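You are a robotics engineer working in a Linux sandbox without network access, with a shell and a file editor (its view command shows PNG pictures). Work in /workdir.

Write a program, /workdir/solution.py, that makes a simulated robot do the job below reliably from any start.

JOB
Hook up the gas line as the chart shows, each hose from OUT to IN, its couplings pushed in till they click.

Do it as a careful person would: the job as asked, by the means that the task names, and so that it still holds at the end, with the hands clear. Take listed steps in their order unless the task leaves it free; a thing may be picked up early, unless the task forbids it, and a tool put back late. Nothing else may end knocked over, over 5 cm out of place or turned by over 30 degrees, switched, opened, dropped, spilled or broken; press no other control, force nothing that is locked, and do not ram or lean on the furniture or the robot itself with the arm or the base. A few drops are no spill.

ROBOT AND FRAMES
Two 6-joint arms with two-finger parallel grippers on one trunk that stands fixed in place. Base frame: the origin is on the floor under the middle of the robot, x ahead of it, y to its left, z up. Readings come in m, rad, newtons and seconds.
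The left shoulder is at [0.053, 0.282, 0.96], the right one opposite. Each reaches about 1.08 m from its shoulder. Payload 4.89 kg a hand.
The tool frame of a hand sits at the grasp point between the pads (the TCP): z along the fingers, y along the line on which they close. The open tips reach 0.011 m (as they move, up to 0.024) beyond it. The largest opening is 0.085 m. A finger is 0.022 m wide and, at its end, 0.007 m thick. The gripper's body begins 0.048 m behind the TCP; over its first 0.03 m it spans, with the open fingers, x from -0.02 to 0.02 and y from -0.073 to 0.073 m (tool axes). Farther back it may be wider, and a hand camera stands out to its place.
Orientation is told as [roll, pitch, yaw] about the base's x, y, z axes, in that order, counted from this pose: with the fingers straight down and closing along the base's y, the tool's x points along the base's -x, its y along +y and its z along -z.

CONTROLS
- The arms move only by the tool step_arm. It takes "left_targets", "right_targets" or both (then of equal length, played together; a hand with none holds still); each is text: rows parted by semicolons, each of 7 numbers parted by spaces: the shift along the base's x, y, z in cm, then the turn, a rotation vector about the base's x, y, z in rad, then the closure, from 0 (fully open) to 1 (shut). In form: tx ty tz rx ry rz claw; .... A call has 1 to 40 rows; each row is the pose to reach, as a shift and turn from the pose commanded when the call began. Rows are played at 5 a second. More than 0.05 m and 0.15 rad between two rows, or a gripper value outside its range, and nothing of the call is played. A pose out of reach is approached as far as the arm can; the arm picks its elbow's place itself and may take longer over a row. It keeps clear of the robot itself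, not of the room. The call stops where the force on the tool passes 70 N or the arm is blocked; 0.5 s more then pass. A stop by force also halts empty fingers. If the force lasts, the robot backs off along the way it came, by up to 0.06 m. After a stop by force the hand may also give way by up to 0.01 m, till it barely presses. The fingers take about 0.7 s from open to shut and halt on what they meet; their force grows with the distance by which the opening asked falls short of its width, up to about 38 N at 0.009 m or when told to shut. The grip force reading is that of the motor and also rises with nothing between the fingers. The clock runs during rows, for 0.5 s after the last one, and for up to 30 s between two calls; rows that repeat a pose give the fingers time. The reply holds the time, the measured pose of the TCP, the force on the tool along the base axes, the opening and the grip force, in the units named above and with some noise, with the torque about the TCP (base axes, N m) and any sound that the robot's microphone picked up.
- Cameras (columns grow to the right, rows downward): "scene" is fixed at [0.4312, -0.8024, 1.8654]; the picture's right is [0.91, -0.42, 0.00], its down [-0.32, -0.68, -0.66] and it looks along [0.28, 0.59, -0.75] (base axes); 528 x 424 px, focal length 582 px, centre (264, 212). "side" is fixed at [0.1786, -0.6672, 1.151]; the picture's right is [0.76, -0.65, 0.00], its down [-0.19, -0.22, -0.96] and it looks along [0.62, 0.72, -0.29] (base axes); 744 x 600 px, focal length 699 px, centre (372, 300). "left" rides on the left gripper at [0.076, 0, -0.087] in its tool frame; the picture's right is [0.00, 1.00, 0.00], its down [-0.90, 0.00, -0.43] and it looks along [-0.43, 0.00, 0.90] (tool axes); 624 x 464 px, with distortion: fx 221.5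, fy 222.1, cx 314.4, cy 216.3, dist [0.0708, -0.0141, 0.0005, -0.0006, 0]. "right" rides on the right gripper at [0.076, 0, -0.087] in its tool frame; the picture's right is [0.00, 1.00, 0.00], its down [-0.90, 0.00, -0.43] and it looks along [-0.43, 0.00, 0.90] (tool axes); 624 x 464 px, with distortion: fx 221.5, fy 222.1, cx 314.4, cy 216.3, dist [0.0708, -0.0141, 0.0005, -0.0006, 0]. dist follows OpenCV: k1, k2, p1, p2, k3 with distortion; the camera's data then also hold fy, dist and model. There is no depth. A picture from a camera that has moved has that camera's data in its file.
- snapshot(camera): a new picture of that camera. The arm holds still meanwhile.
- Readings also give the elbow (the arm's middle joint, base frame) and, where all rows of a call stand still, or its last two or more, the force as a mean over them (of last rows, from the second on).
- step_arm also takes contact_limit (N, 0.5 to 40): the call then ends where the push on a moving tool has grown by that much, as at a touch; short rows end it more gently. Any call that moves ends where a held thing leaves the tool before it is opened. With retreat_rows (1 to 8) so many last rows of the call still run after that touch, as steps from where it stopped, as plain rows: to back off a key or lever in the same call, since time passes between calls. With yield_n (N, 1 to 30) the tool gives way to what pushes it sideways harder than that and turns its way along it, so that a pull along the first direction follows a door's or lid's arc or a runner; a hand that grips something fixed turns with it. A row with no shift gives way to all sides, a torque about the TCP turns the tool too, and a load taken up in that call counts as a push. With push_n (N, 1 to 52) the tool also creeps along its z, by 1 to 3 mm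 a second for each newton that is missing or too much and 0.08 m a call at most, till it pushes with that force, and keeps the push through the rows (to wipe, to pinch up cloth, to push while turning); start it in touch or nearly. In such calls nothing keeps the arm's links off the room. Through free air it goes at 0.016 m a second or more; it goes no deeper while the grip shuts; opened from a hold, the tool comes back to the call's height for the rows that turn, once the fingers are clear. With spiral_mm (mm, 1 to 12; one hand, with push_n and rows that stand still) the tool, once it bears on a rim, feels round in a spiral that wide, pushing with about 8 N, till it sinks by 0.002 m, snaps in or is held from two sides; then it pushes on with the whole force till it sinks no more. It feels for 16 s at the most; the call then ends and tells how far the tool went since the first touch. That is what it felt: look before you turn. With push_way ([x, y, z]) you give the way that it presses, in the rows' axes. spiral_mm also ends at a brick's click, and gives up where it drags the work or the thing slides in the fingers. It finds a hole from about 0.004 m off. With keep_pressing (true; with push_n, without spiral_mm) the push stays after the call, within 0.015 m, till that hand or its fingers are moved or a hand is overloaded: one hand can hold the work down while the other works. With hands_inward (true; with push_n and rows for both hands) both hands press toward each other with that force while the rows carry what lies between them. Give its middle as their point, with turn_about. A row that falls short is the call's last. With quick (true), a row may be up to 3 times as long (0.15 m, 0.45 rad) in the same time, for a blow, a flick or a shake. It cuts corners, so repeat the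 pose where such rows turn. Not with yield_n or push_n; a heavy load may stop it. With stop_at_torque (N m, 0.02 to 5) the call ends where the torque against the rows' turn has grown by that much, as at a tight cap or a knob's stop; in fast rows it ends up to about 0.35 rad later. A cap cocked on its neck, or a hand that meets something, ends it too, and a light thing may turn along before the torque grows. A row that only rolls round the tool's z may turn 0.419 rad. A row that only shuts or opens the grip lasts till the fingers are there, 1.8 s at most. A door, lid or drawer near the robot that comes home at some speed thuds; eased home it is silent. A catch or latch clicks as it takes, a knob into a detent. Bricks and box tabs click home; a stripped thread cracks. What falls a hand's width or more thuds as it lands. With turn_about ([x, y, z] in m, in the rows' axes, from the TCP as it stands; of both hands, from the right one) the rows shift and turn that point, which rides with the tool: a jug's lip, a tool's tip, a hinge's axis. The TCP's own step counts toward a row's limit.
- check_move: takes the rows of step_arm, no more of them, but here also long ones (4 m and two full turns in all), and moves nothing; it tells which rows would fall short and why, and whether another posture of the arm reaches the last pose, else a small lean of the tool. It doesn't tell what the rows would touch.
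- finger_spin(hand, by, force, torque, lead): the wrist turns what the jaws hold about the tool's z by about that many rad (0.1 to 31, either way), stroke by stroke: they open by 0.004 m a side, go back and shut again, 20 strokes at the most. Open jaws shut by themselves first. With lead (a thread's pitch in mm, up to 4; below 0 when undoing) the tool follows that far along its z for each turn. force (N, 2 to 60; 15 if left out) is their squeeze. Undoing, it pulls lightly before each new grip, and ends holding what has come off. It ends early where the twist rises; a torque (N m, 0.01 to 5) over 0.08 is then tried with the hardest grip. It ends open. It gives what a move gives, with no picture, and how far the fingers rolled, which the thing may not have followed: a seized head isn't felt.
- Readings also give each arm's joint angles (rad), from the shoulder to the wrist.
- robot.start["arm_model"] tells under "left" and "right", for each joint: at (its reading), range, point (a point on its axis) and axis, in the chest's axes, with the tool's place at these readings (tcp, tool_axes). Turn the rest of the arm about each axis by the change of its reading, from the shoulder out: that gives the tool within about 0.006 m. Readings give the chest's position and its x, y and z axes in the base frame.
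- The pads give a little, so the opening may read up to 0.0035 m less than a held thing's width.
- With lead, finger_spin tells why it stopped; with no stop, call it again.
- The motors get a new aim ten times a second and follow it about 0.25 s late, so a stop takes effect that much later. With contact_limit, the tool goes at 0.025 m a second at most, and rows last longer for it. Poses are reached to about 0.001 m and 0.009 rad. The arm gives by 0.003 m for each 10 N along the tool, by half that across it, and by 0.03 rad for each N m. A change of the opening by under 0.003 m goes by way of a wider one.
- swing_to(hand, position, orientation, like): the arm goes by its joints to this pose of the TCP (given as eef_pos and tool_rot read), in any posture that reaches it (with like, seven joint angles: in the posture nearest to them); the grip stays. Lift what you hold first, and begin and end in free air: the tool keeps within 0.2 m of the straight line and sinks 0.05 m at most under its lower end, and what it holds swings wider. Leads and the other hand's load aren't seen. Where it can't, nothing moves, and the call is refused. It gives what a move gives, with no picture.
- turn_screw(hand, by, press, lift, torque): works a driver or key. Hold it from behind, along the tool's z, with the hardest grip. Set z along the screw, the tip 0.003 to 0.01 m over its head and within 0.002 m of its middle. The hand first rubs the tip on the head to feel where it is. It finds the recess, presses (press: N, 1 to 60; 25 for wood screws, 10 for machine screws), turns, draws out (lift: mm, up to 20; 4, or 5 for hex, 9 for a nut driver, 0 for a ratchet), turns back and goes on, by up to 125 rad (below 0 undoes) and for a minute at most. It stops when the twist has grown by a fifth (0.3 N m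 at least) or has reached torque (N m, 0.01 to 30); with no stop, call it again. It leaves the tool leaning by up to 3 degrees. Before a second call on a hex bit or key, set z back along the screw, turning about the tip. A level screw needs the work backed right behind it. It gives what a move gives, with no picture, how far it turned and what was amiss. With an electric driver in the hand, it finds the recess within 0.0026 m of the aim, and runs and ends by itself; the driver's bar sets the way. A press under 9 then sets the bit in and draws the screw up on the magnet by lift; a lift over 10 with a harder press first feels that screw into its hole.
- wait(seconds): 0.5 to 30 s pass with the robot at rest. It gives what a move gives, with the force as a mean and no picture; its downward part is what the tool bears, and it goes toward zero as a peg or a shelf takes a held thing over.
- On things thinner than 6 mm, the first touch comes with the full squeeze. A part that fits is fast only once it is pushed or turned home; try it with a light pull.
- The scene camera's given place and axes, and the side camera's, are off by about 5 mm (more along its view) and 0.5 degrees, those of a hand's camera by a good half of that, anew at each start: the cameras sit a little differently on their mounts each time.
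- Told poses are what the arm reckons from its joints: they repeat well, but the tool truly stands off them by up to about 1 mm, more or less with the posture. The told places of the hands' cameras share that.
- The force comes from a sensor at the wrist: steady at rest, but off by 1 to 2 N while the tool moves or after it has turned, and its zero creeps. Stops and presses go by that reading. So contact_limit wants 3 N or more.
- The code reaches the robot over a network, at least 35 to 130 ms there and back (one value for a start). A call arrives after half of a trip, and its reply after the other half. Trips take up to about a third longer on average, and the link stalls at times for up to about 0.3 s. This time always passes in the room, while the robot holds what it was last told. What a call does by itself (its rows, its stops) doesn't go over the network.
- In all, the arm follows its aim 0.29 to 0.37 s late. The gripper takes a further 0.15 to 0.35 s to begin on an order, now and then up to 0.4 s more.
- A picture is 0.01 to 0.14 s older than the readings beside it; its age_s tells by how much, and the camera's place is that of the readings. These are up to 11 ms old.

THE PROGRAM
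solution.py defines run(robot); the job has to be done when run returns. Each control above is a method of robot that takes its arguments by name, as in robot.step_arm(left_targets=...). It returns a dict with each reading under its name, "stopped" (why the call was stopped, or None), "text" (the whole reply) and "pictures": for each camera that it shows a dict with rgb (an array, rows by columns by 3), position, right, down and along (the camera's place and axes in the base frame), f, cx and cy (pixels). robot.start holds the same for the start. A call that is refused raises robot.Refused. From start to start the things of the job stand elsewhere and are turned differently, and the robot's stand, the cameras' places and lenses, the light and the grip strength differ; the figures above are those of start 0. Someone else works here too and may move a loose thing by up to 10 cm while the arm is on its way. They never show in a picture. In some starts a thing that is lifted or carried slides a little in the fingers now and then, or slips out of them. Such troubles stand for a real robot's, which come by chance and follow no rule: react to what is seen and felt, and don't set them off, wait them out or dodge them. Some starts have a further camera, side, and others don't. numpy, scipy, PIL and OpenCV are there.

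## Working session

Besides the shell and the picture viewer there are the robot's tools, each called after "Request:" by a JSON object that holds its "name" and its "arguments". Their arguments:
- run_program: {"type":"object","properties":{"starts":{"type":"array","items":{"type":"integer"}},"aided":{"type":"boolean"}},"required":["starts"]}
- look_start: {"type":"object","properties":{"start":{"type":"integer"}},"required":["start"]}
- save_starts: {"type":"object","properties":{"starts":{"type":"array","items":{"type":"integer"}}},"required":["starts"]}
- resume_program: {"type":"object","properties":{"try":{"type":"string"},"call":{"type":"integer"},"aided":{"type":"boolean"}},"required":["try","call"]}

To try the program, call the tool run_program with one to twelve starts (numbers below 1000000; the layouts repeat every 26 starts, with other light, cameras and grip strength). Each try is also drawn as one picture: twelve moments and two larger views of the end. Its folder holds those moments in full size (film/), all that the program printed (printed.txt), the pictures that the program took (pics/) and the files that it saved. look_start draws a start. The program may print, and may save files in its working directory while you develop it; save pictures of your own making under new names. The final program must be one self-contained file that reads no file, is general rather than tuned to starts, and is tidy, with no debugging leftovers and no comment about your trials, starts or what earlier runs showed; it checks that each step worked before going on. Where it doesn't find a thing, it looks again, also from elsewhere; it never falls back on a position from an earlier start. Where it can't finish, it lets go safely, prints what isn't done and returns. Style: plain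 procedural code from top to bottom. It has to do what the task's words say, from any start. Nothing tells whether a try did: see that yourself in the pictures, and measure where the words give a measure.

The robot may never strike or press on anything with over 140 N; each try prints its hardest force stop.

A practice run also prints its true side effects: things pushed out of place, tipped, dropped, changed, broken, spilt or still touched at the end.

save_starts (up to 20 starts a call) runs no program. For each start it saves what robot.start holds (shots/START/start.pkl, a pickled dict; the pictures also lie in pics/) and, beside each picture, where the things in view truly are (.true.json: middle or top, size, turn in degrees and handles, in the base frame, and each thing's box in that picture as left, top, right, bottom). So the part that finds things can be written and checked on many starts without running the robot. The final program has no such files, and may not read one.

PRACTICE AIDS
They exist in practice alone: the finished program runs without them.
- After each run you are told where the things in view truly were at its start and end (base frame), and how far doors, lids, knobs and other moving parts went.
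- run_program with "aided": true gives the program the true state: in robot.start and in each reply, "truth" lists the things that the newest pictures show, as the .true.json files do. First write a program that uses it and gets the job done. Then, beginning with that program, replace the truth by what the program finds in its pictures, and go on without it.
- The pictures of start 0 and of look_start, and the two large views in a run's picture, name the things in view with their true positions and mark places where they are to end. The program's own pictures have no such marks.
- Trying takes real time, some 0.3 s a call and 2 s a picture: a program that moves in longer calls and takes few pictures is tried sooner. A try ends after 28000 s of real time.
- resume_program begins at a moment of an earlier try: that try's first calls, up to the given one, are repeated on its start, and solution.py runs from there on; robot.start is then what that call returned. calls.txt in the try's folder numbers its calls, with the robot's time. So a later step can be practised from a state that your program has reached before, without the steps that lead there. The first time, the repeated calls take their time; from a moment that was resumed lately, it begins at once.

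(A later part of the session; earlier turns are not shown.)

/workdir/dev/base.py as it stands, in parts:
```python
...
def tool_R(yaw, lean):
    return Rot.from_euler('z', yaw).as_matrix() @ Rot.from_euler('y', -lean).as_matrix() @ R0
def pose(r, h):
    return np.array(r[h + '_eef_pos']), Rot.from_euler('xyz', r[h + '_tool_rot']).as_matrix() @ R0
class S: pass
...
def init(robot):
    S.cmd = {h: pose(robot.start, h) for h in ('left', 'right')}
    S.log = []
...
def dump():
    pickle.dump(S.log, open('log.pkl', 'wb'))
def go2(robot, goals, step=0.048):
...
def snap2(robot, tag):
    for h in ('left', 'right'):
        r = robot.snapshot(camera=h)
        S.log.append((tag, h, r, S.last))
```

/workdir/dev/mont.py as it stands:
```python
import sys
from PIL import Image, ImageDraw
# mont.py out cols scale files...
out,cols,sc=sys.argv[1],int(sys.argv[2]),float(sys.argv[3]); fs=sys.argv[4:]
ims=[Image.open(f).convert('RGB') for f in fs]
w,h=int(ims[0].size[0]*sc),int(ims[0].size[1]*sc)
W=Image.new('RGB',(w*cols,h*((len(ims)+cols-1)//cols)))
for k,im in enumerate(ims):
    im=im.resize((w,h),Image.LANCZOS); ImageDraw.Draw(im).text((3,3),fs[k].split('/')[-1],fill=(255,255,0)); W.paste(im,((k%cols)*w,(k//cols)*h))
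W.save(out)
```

```bash
cd /workdir; python3 dev/mont.py v/a.png 2 1.2 runs/005_start0/pics/008_left.png runs/005_start0/pics/014_left.png runs/005_start0/pics/015_side.png runs/005_start0/pics/040_left.png; python3 - <<'E'
import pickle
d=pickle.load(open('/workdir/shots/0/start.pkl','rb'))
print(d.keys()); print(d['arm_model']['left'])
E
```

```text
dict_keys(['stopped', 'text', 'time', 'left_eef_pos', 'left_tool_rot', 'left_wrist_force', 'left_wrist_torque', 'left_width', 'left_grasp_force', 'left_joint angles', 'left_elbow', 'right_eef_pos', 'right_tool_rot', 'right_wrist_force', 'right_wrist_torque', 'right_width', 'right_grasp_force', 'right_joint angles', 'right_elbow', 'chest position', 'chest axes', 'pictures', 'arm_model'])
{'at': [0.05096, 0.05131, 0.0, 1.7661, 1.81776, 1.5708, 0.05149], 'range': [[-2.96706, 2.96706], [-1.65806, 1.95477], [0.0, 0.0], [0.03491, 2.86234], [-1.15192, 4.76475], [-2.96706, 2.96706], [-3.05433, 3.05433]], 'point': [[0.06, 0.42, 0.0], [0.053, 0.2822, 0.0], [0.053, 0.2822, 0.0], [0.0814, 0.4119, 0.4244], [0.4611, 0.3925, 0.3287], [0.4546, 0.2657, 0.3287], [0.5545, 0.2606, 0.2287]], 'axis': [[0.0, 0.0, -1.0], [0.051, 0.9987, 0.0], [0.0, 0.0, 0.0], [0.051, 0.9987, 0.0], [-0.051, -0.9987, 0.0], [0.9987, -0.051, 0.0003], [-0.0003, 0.0, 1.0]], 'slides': [False, False, False, False, False, False, False], 'tcp': [0.5545, 0.2606, 0.0867], 'tool_axes': [[-1.0, -0.0005, -0.0003], [-0.0005, 1.0, 0.0], [0.0003, 0.0, -1.0]]}
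```

View /workdir/v/a.png

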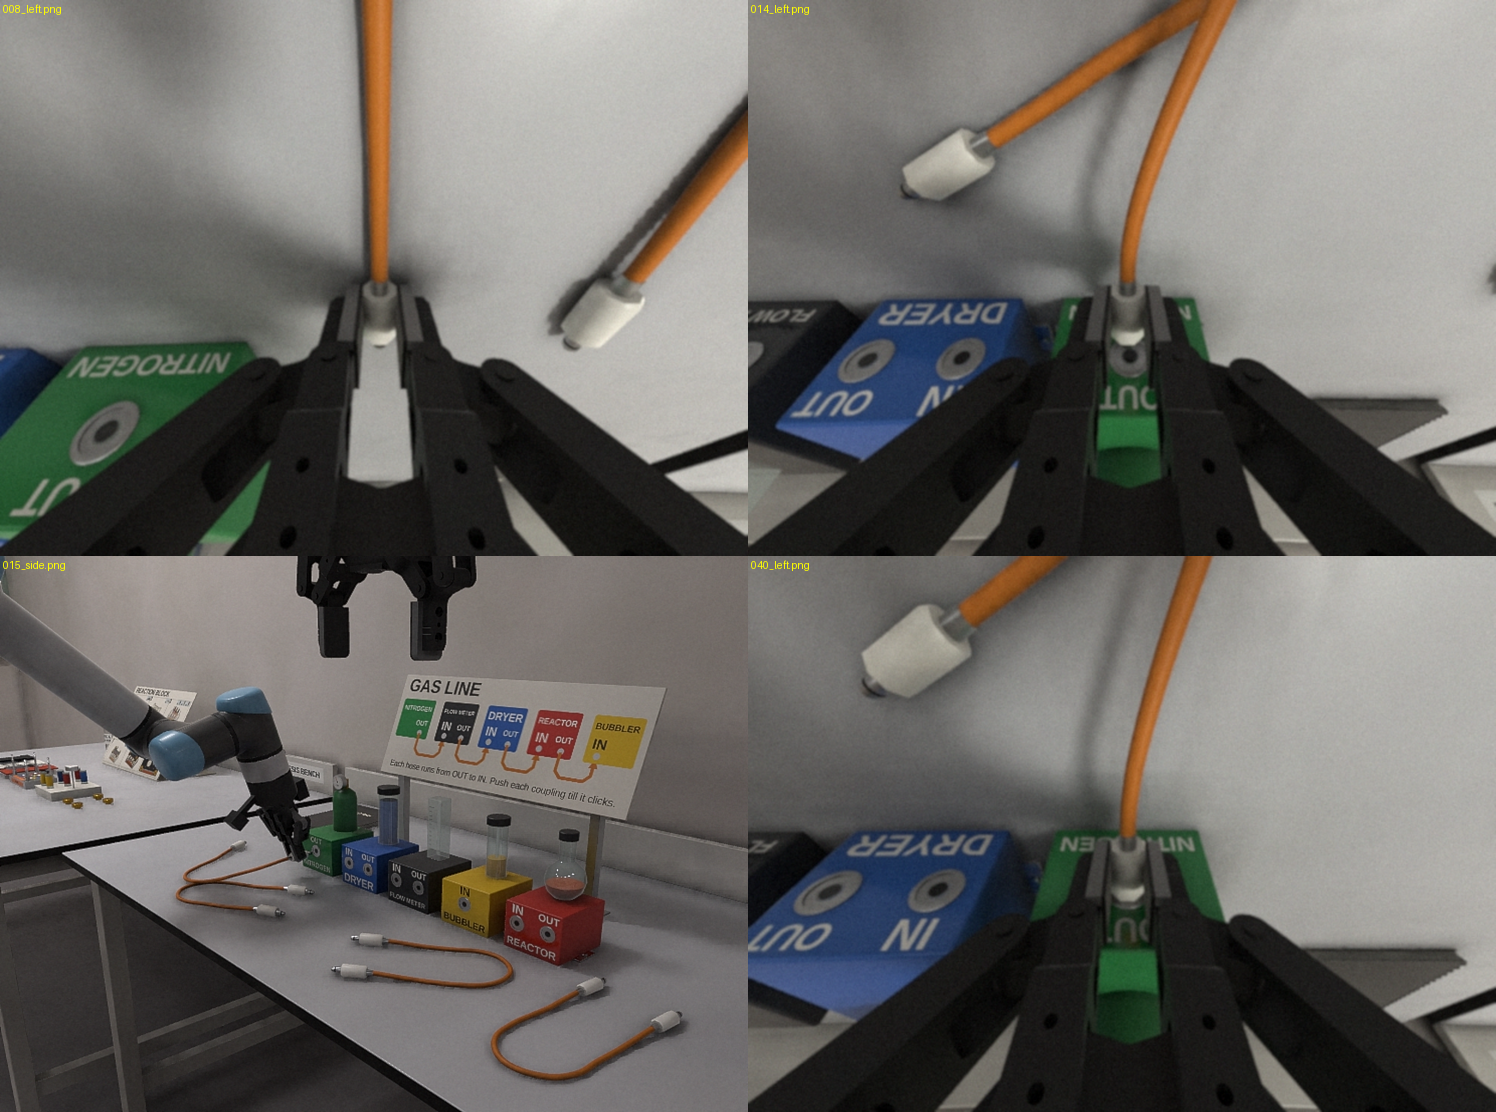

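```bash
cd /workdir; cat > dev/e6.py <<'E'
def chk(robot,h,goals):
    p0,Ra=pose(S.last,h)
    rows=[list((np.array(p)-p0)*100)+list(Rot.from_matrix(R@Ra.T).as_rotvec())+[0.6] for p,R in goals]
    r=robot.check_move(**{h+'_targets':';'.join(' '.join('%.4f'%v for v in row) for row in rows)})
    print([k for k in r],r['stopped'],r['text'],file=open('chk.txt','a'))
def run(robot):
    init(robot); S.last = robot.start
    go2(robot, {'left': ((0.63, 0.17, 1.03), tool_R(0, 1.08), 0), 'right': ((0.63, -0.15, 1.03), tool_R(0, 1.08), 0)})
    snap2(robot, 'front')
    go2(robot, {'left': ((0.76, 0.25, 0.86), tool_R(-0.4, 0.6), 0), 'right': ((0.76, -0.17, 0.86), tool_R(0.4, 0.6), 0)})
    snap2(robot, 'in')
    go2(robot, {'left': ((0.78, 0.20, 0.85), tool_R(0.45, 0.35), 0), 'right': ((0.78, -0.13, 0.85), tool_R(-0.45, 0.35), 0)})
    snap2(robot, 'out')
    go2(robot, {'left': ((0.785, 0.17, 0.97), tool_R(0, -0.1), 0), 'right': ((0.785, -0.15, 0.97), tool_R(0, -0.1), 0)})
    snap2(robot, 'top')
    go2(robot, {'left': ((0.79, 0.47, 0.97), tool_R(1.57, -0.1), 0), 'right': ((0.79, -0.45, 0.97), tool_R(-1.57, -0.1), 0)})
    snap2(robot, 'flank')
    chk(robot,'left',[((0.8,0.3,0.8),tool_R(0,0.3)),((0.8,0.3,0.75),tool_R(0,0.3))])
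    chk(robot,'left',[((0.8,0.3,0.8),tool_R(0,0.3)),((1.1,0.3,0.75),tool_R(0,0.3))])
    chk(robot,'left',[((0.8,0.3,0.8),tool_R(0,0.3)),((0.845,-0.1,0.787),tool_R(0,0.3))])
    chk(robot,'left',[((0.8,0.3,0.8),tool_R(0,0.3)),((0.845,-0.24,0.787),tool_R(0,0.3))])
    chk(robot,'left',[((0.7,0.3,0.8),tool_R(2.5,0.3)),((0.7,0.3,0.8),tool_R(3.6,0.3))])
    chk(robot,'left',[((0.7,-0.1,0.8),tool_R(1.5,0.3)),((0.7,-0.3,0.8),tool_R(1.5,0.3))])
    dump()
E
cat dev/base.py dev/e6.py > solution.py
```

```text
(no output)
```

Request:
{"name": "run_program", "arguments": {"starts": [0,14,16,21,22,25], "aided": true}}

```text
start 0: the program ran to its end; ended at 14 s after 21 calls; force stops 0; side effects: none; picture: runs/009_start0/film.png
truly, at the start (base frame, m): amber hose middle [0.723, 0.448, 0.729]; hose coupling middle [0.839, 0.495, 0.733], turned -91.0 degrees; hose coupling middle [0.838, 0.399, 0.733], turned -91.0 degrees; amber hose middle [0.683, 0.286, 0.729]; hose coupling middle [0.779, 0.205, 0.733], turned -153.0 degrees; hose coupling middle [0.694, 0.161, 0.733], turned -153.0 degrees; amber hose middle [0.724, -0.323, 0.729]; hose coupling middle [0.844, -0.286, 0.733], turned -95.0 degrees; hose coupling middle [0.835, -0.381, 0.733], turned -95.0 degrees; amber hose middle [0.768, -0.136, 0.729]; hose coupling middle [0.661, -0.072, 0.733], turned 36.0 degrees; hose coupling middle [0.738, -0.015, 0.733], turned 36.0 degrees
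truly, at the end (base frame, m): amber hose middle [0.723, 0.448, 0.729]; hose coupling middle [0.839, 0.495, 0.733], turned -91.0 degrees; hose coupling middle [0.838, 0.399, 0.733], turned -91.0 degrees; amber hose middle [0.683, 0.286, 0.729]; hose coupling middle [0.779, 0.205, 0.733], turned -153.0 degrees; hose coupling middle [0.694, 0.161, 0.733], turned -153.0 degrees; amber hose middle [0.724, -0.323, 0.729]; hose coupling middle [0.844, -0.286, 0.733], turned -95.0 degrees; hose coupling middle [0.835, -0.381, 0.733], turned -95.0 degrees; amber hose middle [0.768, -0.136, 0.729]; hose coupling middle [0.661, -0.072, 0.733], turned 36.0 degrees; hose coupling middle [0.738, -0.015, 0.733], turned 36.0 degrees; notebook middle [1.13, 0.52, 0.731], turned -86.0 degrees

start 14: the program ran to its end; ended at 14 s after 21 calls; force stops 0; side effects: none; picture: runs/009_start14/film.png
truly, at the start (base frame, m): amber hose middle [0.886, 0.379, 0.729]; hose coupling middle [0.969, 0.464, 0.733], turned -61.0 degrees; hose coupling middle [1.016, 0.381, 0.733], turned -61.0 degrees; amber hose middle [0.721, 0.236, 0.729]; hose coupling middle [0.771, 0.122, 0.733], turned -179.0 degrees; hose coupling middle [0.675, 0.12, 0.733], turned -179.0 degrees; amber hose middle [0.909, -0.317, 0.729]; hose coupling middle [1.034, -0.317, 0.733], turned -113.0 degrees; hose coupling middle [0.997, -0.406, 0.733], turned -113.0 degrees; amber hose middle [0.729, -0.082, 0.729]; hose coupling middle [0.671, 0.028, 0.733], turned 5.0 degrees; hose coupling middle [0.767, 0.037, 0.733], turned 5.0 degrees
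truly, at the end (base frame, m): amber hose middle [0.886, 0.379, 0.729]; hose coupling middle [0.969, 0.464, 0.733], turned -61.0 degrees; hose coupling middle [1.016, 0.381, 0.733], turned -61.0 degrees; amber hose middle [0.721, 0.236, 0.729]; hose coupling middle [0.771, 0.122, 0.733], turned -179.0 degrees; hose coupling middle [0.675, 0.12, 0.733], turned -179.0 degrees; amber hose middle [0.909, -0.317, 0.729]; hose coupling middle [1.034, -0.317, 0.733], turned -113.0 degrees; hose coupling middle [0.997, -0.406, 0.733], turned -113.0 degrees; amber hose middle [0.729, -0.082, 0.729]; hose coupling middle [0.671, 0.028, 0.733], turned 5.0 degrees; hose coupling middle [0.767, 0.037, 0.733], turned 5.0 degrees; notebook middle [1.13, 0.52, 0.731], turned -86.0 degrees

start 16: the program ran to its end; ended at 14 s after 21 calls; force stops 0; side effects: none; picture: runs/009_start16/film.png
truly, at the start (base frame, m): amber hose middle [0.665, 0.433, 0.729]; hose coupling middle [0.79, 0.427, 0.733], turned -116.0 degrees; hose coupling middle [0.749, 0.34, 0.733], turned -116.0 degrees; amber hose middle [0.801, 0.272, 0.729]; hose coupling middle [0.788, 0.143, 0.733], turned 155.0 degrees; hose coupling middle [0.708, 0.198, 0.733], turned 153.0 degrees; amber hose middle [0.818, -0.364, 0.729]; hose coupling middle [0.928, -0.305, 0.733], turned -84.0 degrees; hose coupling middle [0.938, -0.4, 0.733], turned -84.0 degrees; amber hose middle [0.783, -0.182, 0.729]; hose coupling middle [0.736, -0.066, 0.733], turned -1.0 degrees; hose coupling middle [0.832, -0.067, 0.733], turned -1.0 degrees
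truly, at the end (base frame, m): amber hose middle [0.665, 0.433, 0.729]; hose coupling middle [0.79, 0.427, 0.733], turned -116.0 degrees; hose coupling middle [0.749, 0.34, 0.733], turned -116.0 degrees; amber hose middle [0.801, 0.272, 0.729]; hose coupling middle [0.788, 0.143, 0.733], turned 155.0 degrees; hose coupling middle [0.708, 0.198, 0.733], turned 153.0 degrees; amber hose middle [0.818, -0.364, 0.729]; hose coupling middle [0.928, -0.305, 0.733], turned -84.0 degrees; hose coupling middle [0.938, -0.4, 0.733], turned -84.0 degrees; amber hose middle [0.783, -0.182, 0.729]; hose coupling middle [0.736, -0.066, 0.733], turned -1.0 degrees; hose coupling middle [0.832, -0.067, 0.733], turned -1.0 degrees; notebook middle [1.13, 0.52, 0.731], turned -86.0 degrees

start 21: the program ran to its end; ended at 13 s after 21 calls; force stops 0; side effects: none; picture: runs/009_start21/film.png
truly, at the start (base frame, m): amber hose middle [0.674, 0.291, 0.729]; hose coupling middle [0.74, 0.398, 0.733], turned -54.0 degrees; hose coupling middle [0.796, 0.32, 0.733], turned -54.0 degrees; amber hose middle [0.753, 0.252, 0.735]; hose coupling middle [0.806, 0.134, 0.733], turned 175.0 degrees; hose coupling middle [0.711, 0.142, 0.733], turned 175.0 degrees; amber hose middle [0.863, -0.408, 0.729]; hose coupling middle [0.973, -0.349, 0.733], turned -85.0 degrees; hose coupling middle [0.982, -0.445, 0.733], turned -85.0 degrees; amber hose middle [0.636, -0.063, 0.729]; hose coupling middle [0.647, 0.062, 0.733], turned -28.0 degrees; hose coupling middle [0.732, 0.017, 0.733], turned -28.0 degrees
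truly, at the end (base frame, m): amber hose middle [0.674, 0.291, 0.729]; hose coupling middle [0.74, 0.398, 0.733], turned -54.0 degrees; hose coupling middle [0.796, 0.32, 0.733], turned -54.0 degrees; amber hose middle [0.753, 0.252, 0.735]; hose coupling middle [0.806, 0.134, 0.733], turned 175.0 degrees; hose coupling middle [0.711, 0.142, 0.733], turned 175.0 degrees; amber hose middle [0.863, -0.408, 0.729]; hose coupling middle [0.973, -0.349, 0.733], turned -85.0 degrees; hose coupling middle [0.982, -0.445, 0.733], turned -85.0 degrees; amber hose middle [0.636, -0.063, 0.729]; hose coupling middle [0.647, 0.062, 0.733], turned -28.0 degrees; hose coupling middle [0.732, 0.017, 0.733], turned -28.0 degrees; notebook middle [1.13, 0.47, 0.731], turned -86.0 degrees

start 22: the program ran to its end; ended at 13 s after 21 calls; force stops 0; side effects: none; picture: runs/009_start22/film.png
truly, at the start (base frame, m): amber hose middle [0.747, 0.448, 0.729]; hose coupling middle [0.868, 0.482, 0.733], turned -97.0 degrees; hose coupling middle [0.856, 0.387, 0.733], turned -97.0 degrees; amber hose middle [0.718, 0.213, 0.729]; hose coupling middle [0.814, 0.132, 0.733], turned -153.0 degrees; hose coupling middle [0.729, 0.088, 0.733], turned -153.0 degrees; amber hose middle [0.7, -0.309, 0.729]; hose coupling middle [0.809, -0.288, 0.733], turned -104.0 degrees; hose coupling middle [0.819, -0.325, 0.733], turned -78.0 degrees; amber hose middle [0.773, -0.156, 0.729]; hose coupling middle [0.674, -0.08, 0.733], turned 30.0 degrees; hose coupling middle [0.757, -0.033, 0.733], turned 30.0 degrees
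truly, at the end (base frame, m): amber hose middle [0.747, 0.448, 0.729]; hose coupling middle [0.868, 0.482, 0.733], turned -97.0 degrees; hose coupling middle [0.856, 0.387, 0.733], turned -97.0 degrees; amber hose middle [0.718, 0.213, 0.729]; hose coupling middle [0.814, 0.132, 0.733], turned -153.0 degrees; hose coupling middle [0.729, 0.088, 0.733], turned -153.0 degrees; amber hose middle [0.7, -0.309, 0.729]; hose coupling middle [0.809, -0.288, 0.733], turned -104.0 degrees; hose coupling middle [0.819, -0.325, 0.733], turned -78.0 degrees; amber hose middle [0.773, -0.156, 0.729]; hose coupling middle [0.674, -0.08, 0.733], turned 30.0 degrees; hose coupling middle [0.757, -0.033, 0.733], turned 30.0 degrees; notebook middle [1.13, 0.52, 0.731], turned -86.0 degrees

start 25: the program ran to its end; ended at 13 s after 21 calls; force stops 0; side effects: none; picture: runs/009_start25/film.png
truly, at the start (base frame, m): amber hose middle [0.766, 0.455, 0.729]; hose coupling middle [0.891, 0.457, 0.733], turned -112.0 degrees; hose coupling middle [0.856, 0.368, 0.733], turned -112.0 degrees; amber hose middle [0.792, 0.314, 0.729]; hose coupling middle [0.833, 0.191, 0.733], turned 170.0 degrees; hose coupling middle [0.739, 0.208, 0.733], turned 170.0 degrees; amber hose middle [0.675, -0.314, 0.729]; hose coupling middle [0.799, -0.303, 0.733], turned -108.0 degrees; hose coupling middle [0.77, -0.394, 0.733], turned -108.0 degrees; amber hose middle [0.796, -0.071, 0.729]; hose coupling middle [0.747, 0.044, 0.733], turned 1.0 degrees; hose coupling middle [0.843, 0.045, 0.733], turned 1.0 degrees
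truly, at the end (base frame, m): amber hose middle [0.766, 0.455, 0.729]; hose coupling middle [0.891, 0.457, 0.733], turned -112.0 degrees; hose coupling middle [0.856, 0.368, 0.733], turned -112.0 degrees; amber hose middle [0.792, 0.314, 0.729]; hose coupling middle [0.833, 0.191, 0.733], turned 170.0 degrees; hose coupling middle [0.739, 0.208, 0.733], turned 170.0 degrees; amber hose middle [0.675, -0.314, 0.729]; hose coupling middle [0.799, -0.303, 0.733], turned -108.0 degrees; hose coupling middle [0.77, -0.394, 0.733], turned -108.0 degrees; amber hose middle [0.796, -0.071, 0.729]; hose coupling middle [0.747, 0.044, 0.733], turned 1.0 degrees; hose coupling middle [0.843, 0.045, 0.733], turned 1.0 degrees; notebook middle [1.13, 0.52, 0.731], turned -86.0 degrees
```

```bash
cd /workdir; cat runs/009_start0/chk.txt; python3 dev/mont.py v/a.png 4 0.7 $(for s in 14 21 22; do ls runs/009_start$s/pics/01[1-5]_*.png; done)
```

```text
['stopped', 'text', 'every row is in reach', 'truth', 'pictures'] None every row is in reach
['stopped', 'text', 'left hand would fall short', 'truth', 'pictures'] None left hand would fall short: row 2 (row 2: joint 3 at its end (1 is at the shoulder); short by 0.054 m and 0.0 rad; no clear posture reaches the last pose from here)
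['stopped', 'text', 'every row is in reach', 'truth', 'pictures'] None every row is in reach
['stopped', 'text', 'left hand would fall short', 'truth', 'pictures'] None left hand would fall short: row 2 (row 2: joint 3 at its end (1 is at the shoulder); short by 0.066 m and 0.0 rad; no clear posture reaches the last pose from here)
['stopped', 'text', 'left hand would fall short', 'truth', 'pictures'] None left hand would fall short: row 2 (row 2: joint 6 at its end (1 is at the shoulder); short by 0.001 m and 0.524 rad; another posture of the arm reaches the last pose)
['stopped', 'text', 'left hand would fall short', 'truth', 'pictures'] None left hand would fall short: row 2 (row 2: joint 3 at its end (1 is at the shoulder); short by 0.121 m and 0.0 rad; no clear posture reaches the last pose from here)
```

View /workdir/v/a.png

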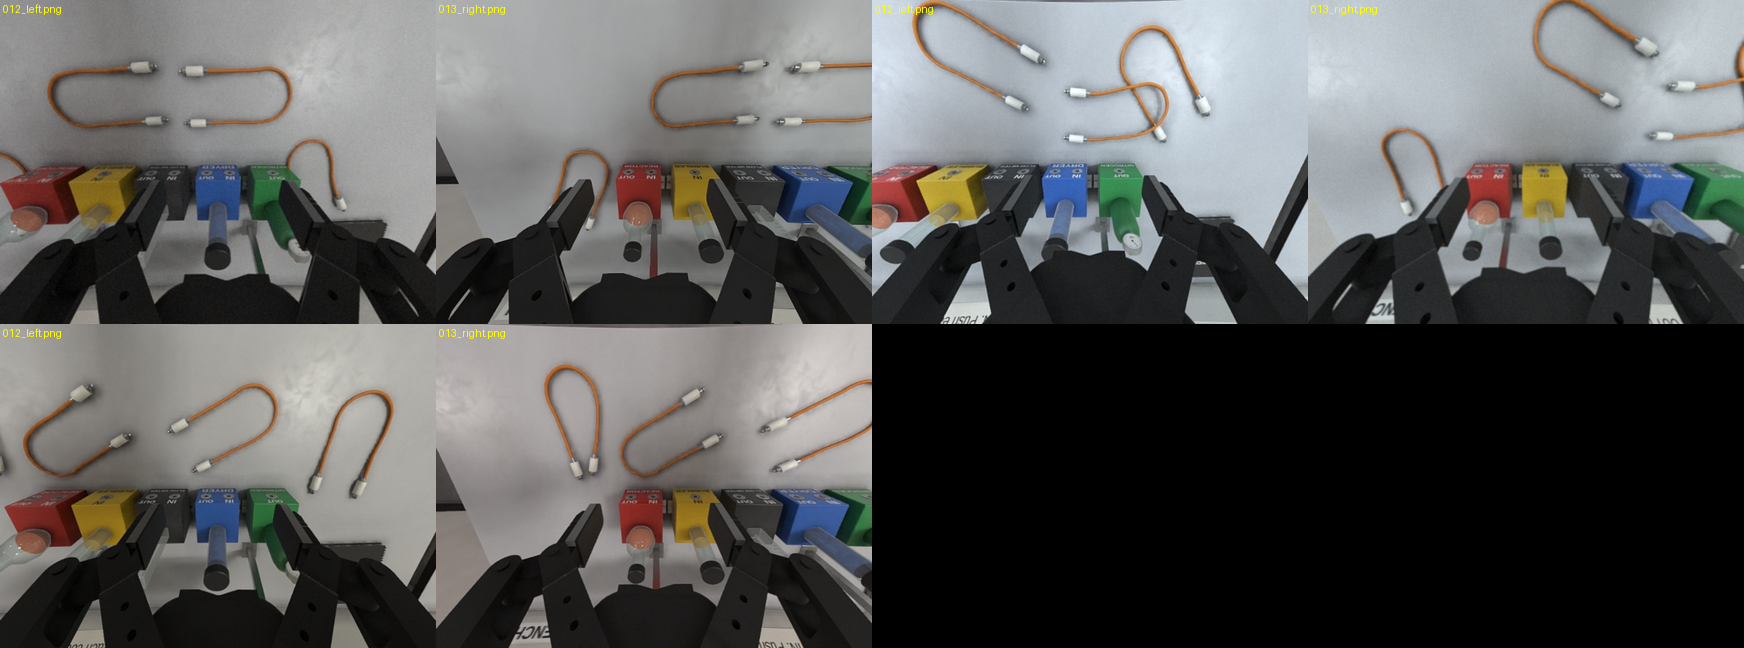

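```bash
cd /workdir; python3 dev/mont.py v/a.png 4 0.7 $(for s in 14 21 22 25; do ls runs/009_start$s/pics/01[5-6]_*.png; done)
```

```text
(no output)
```

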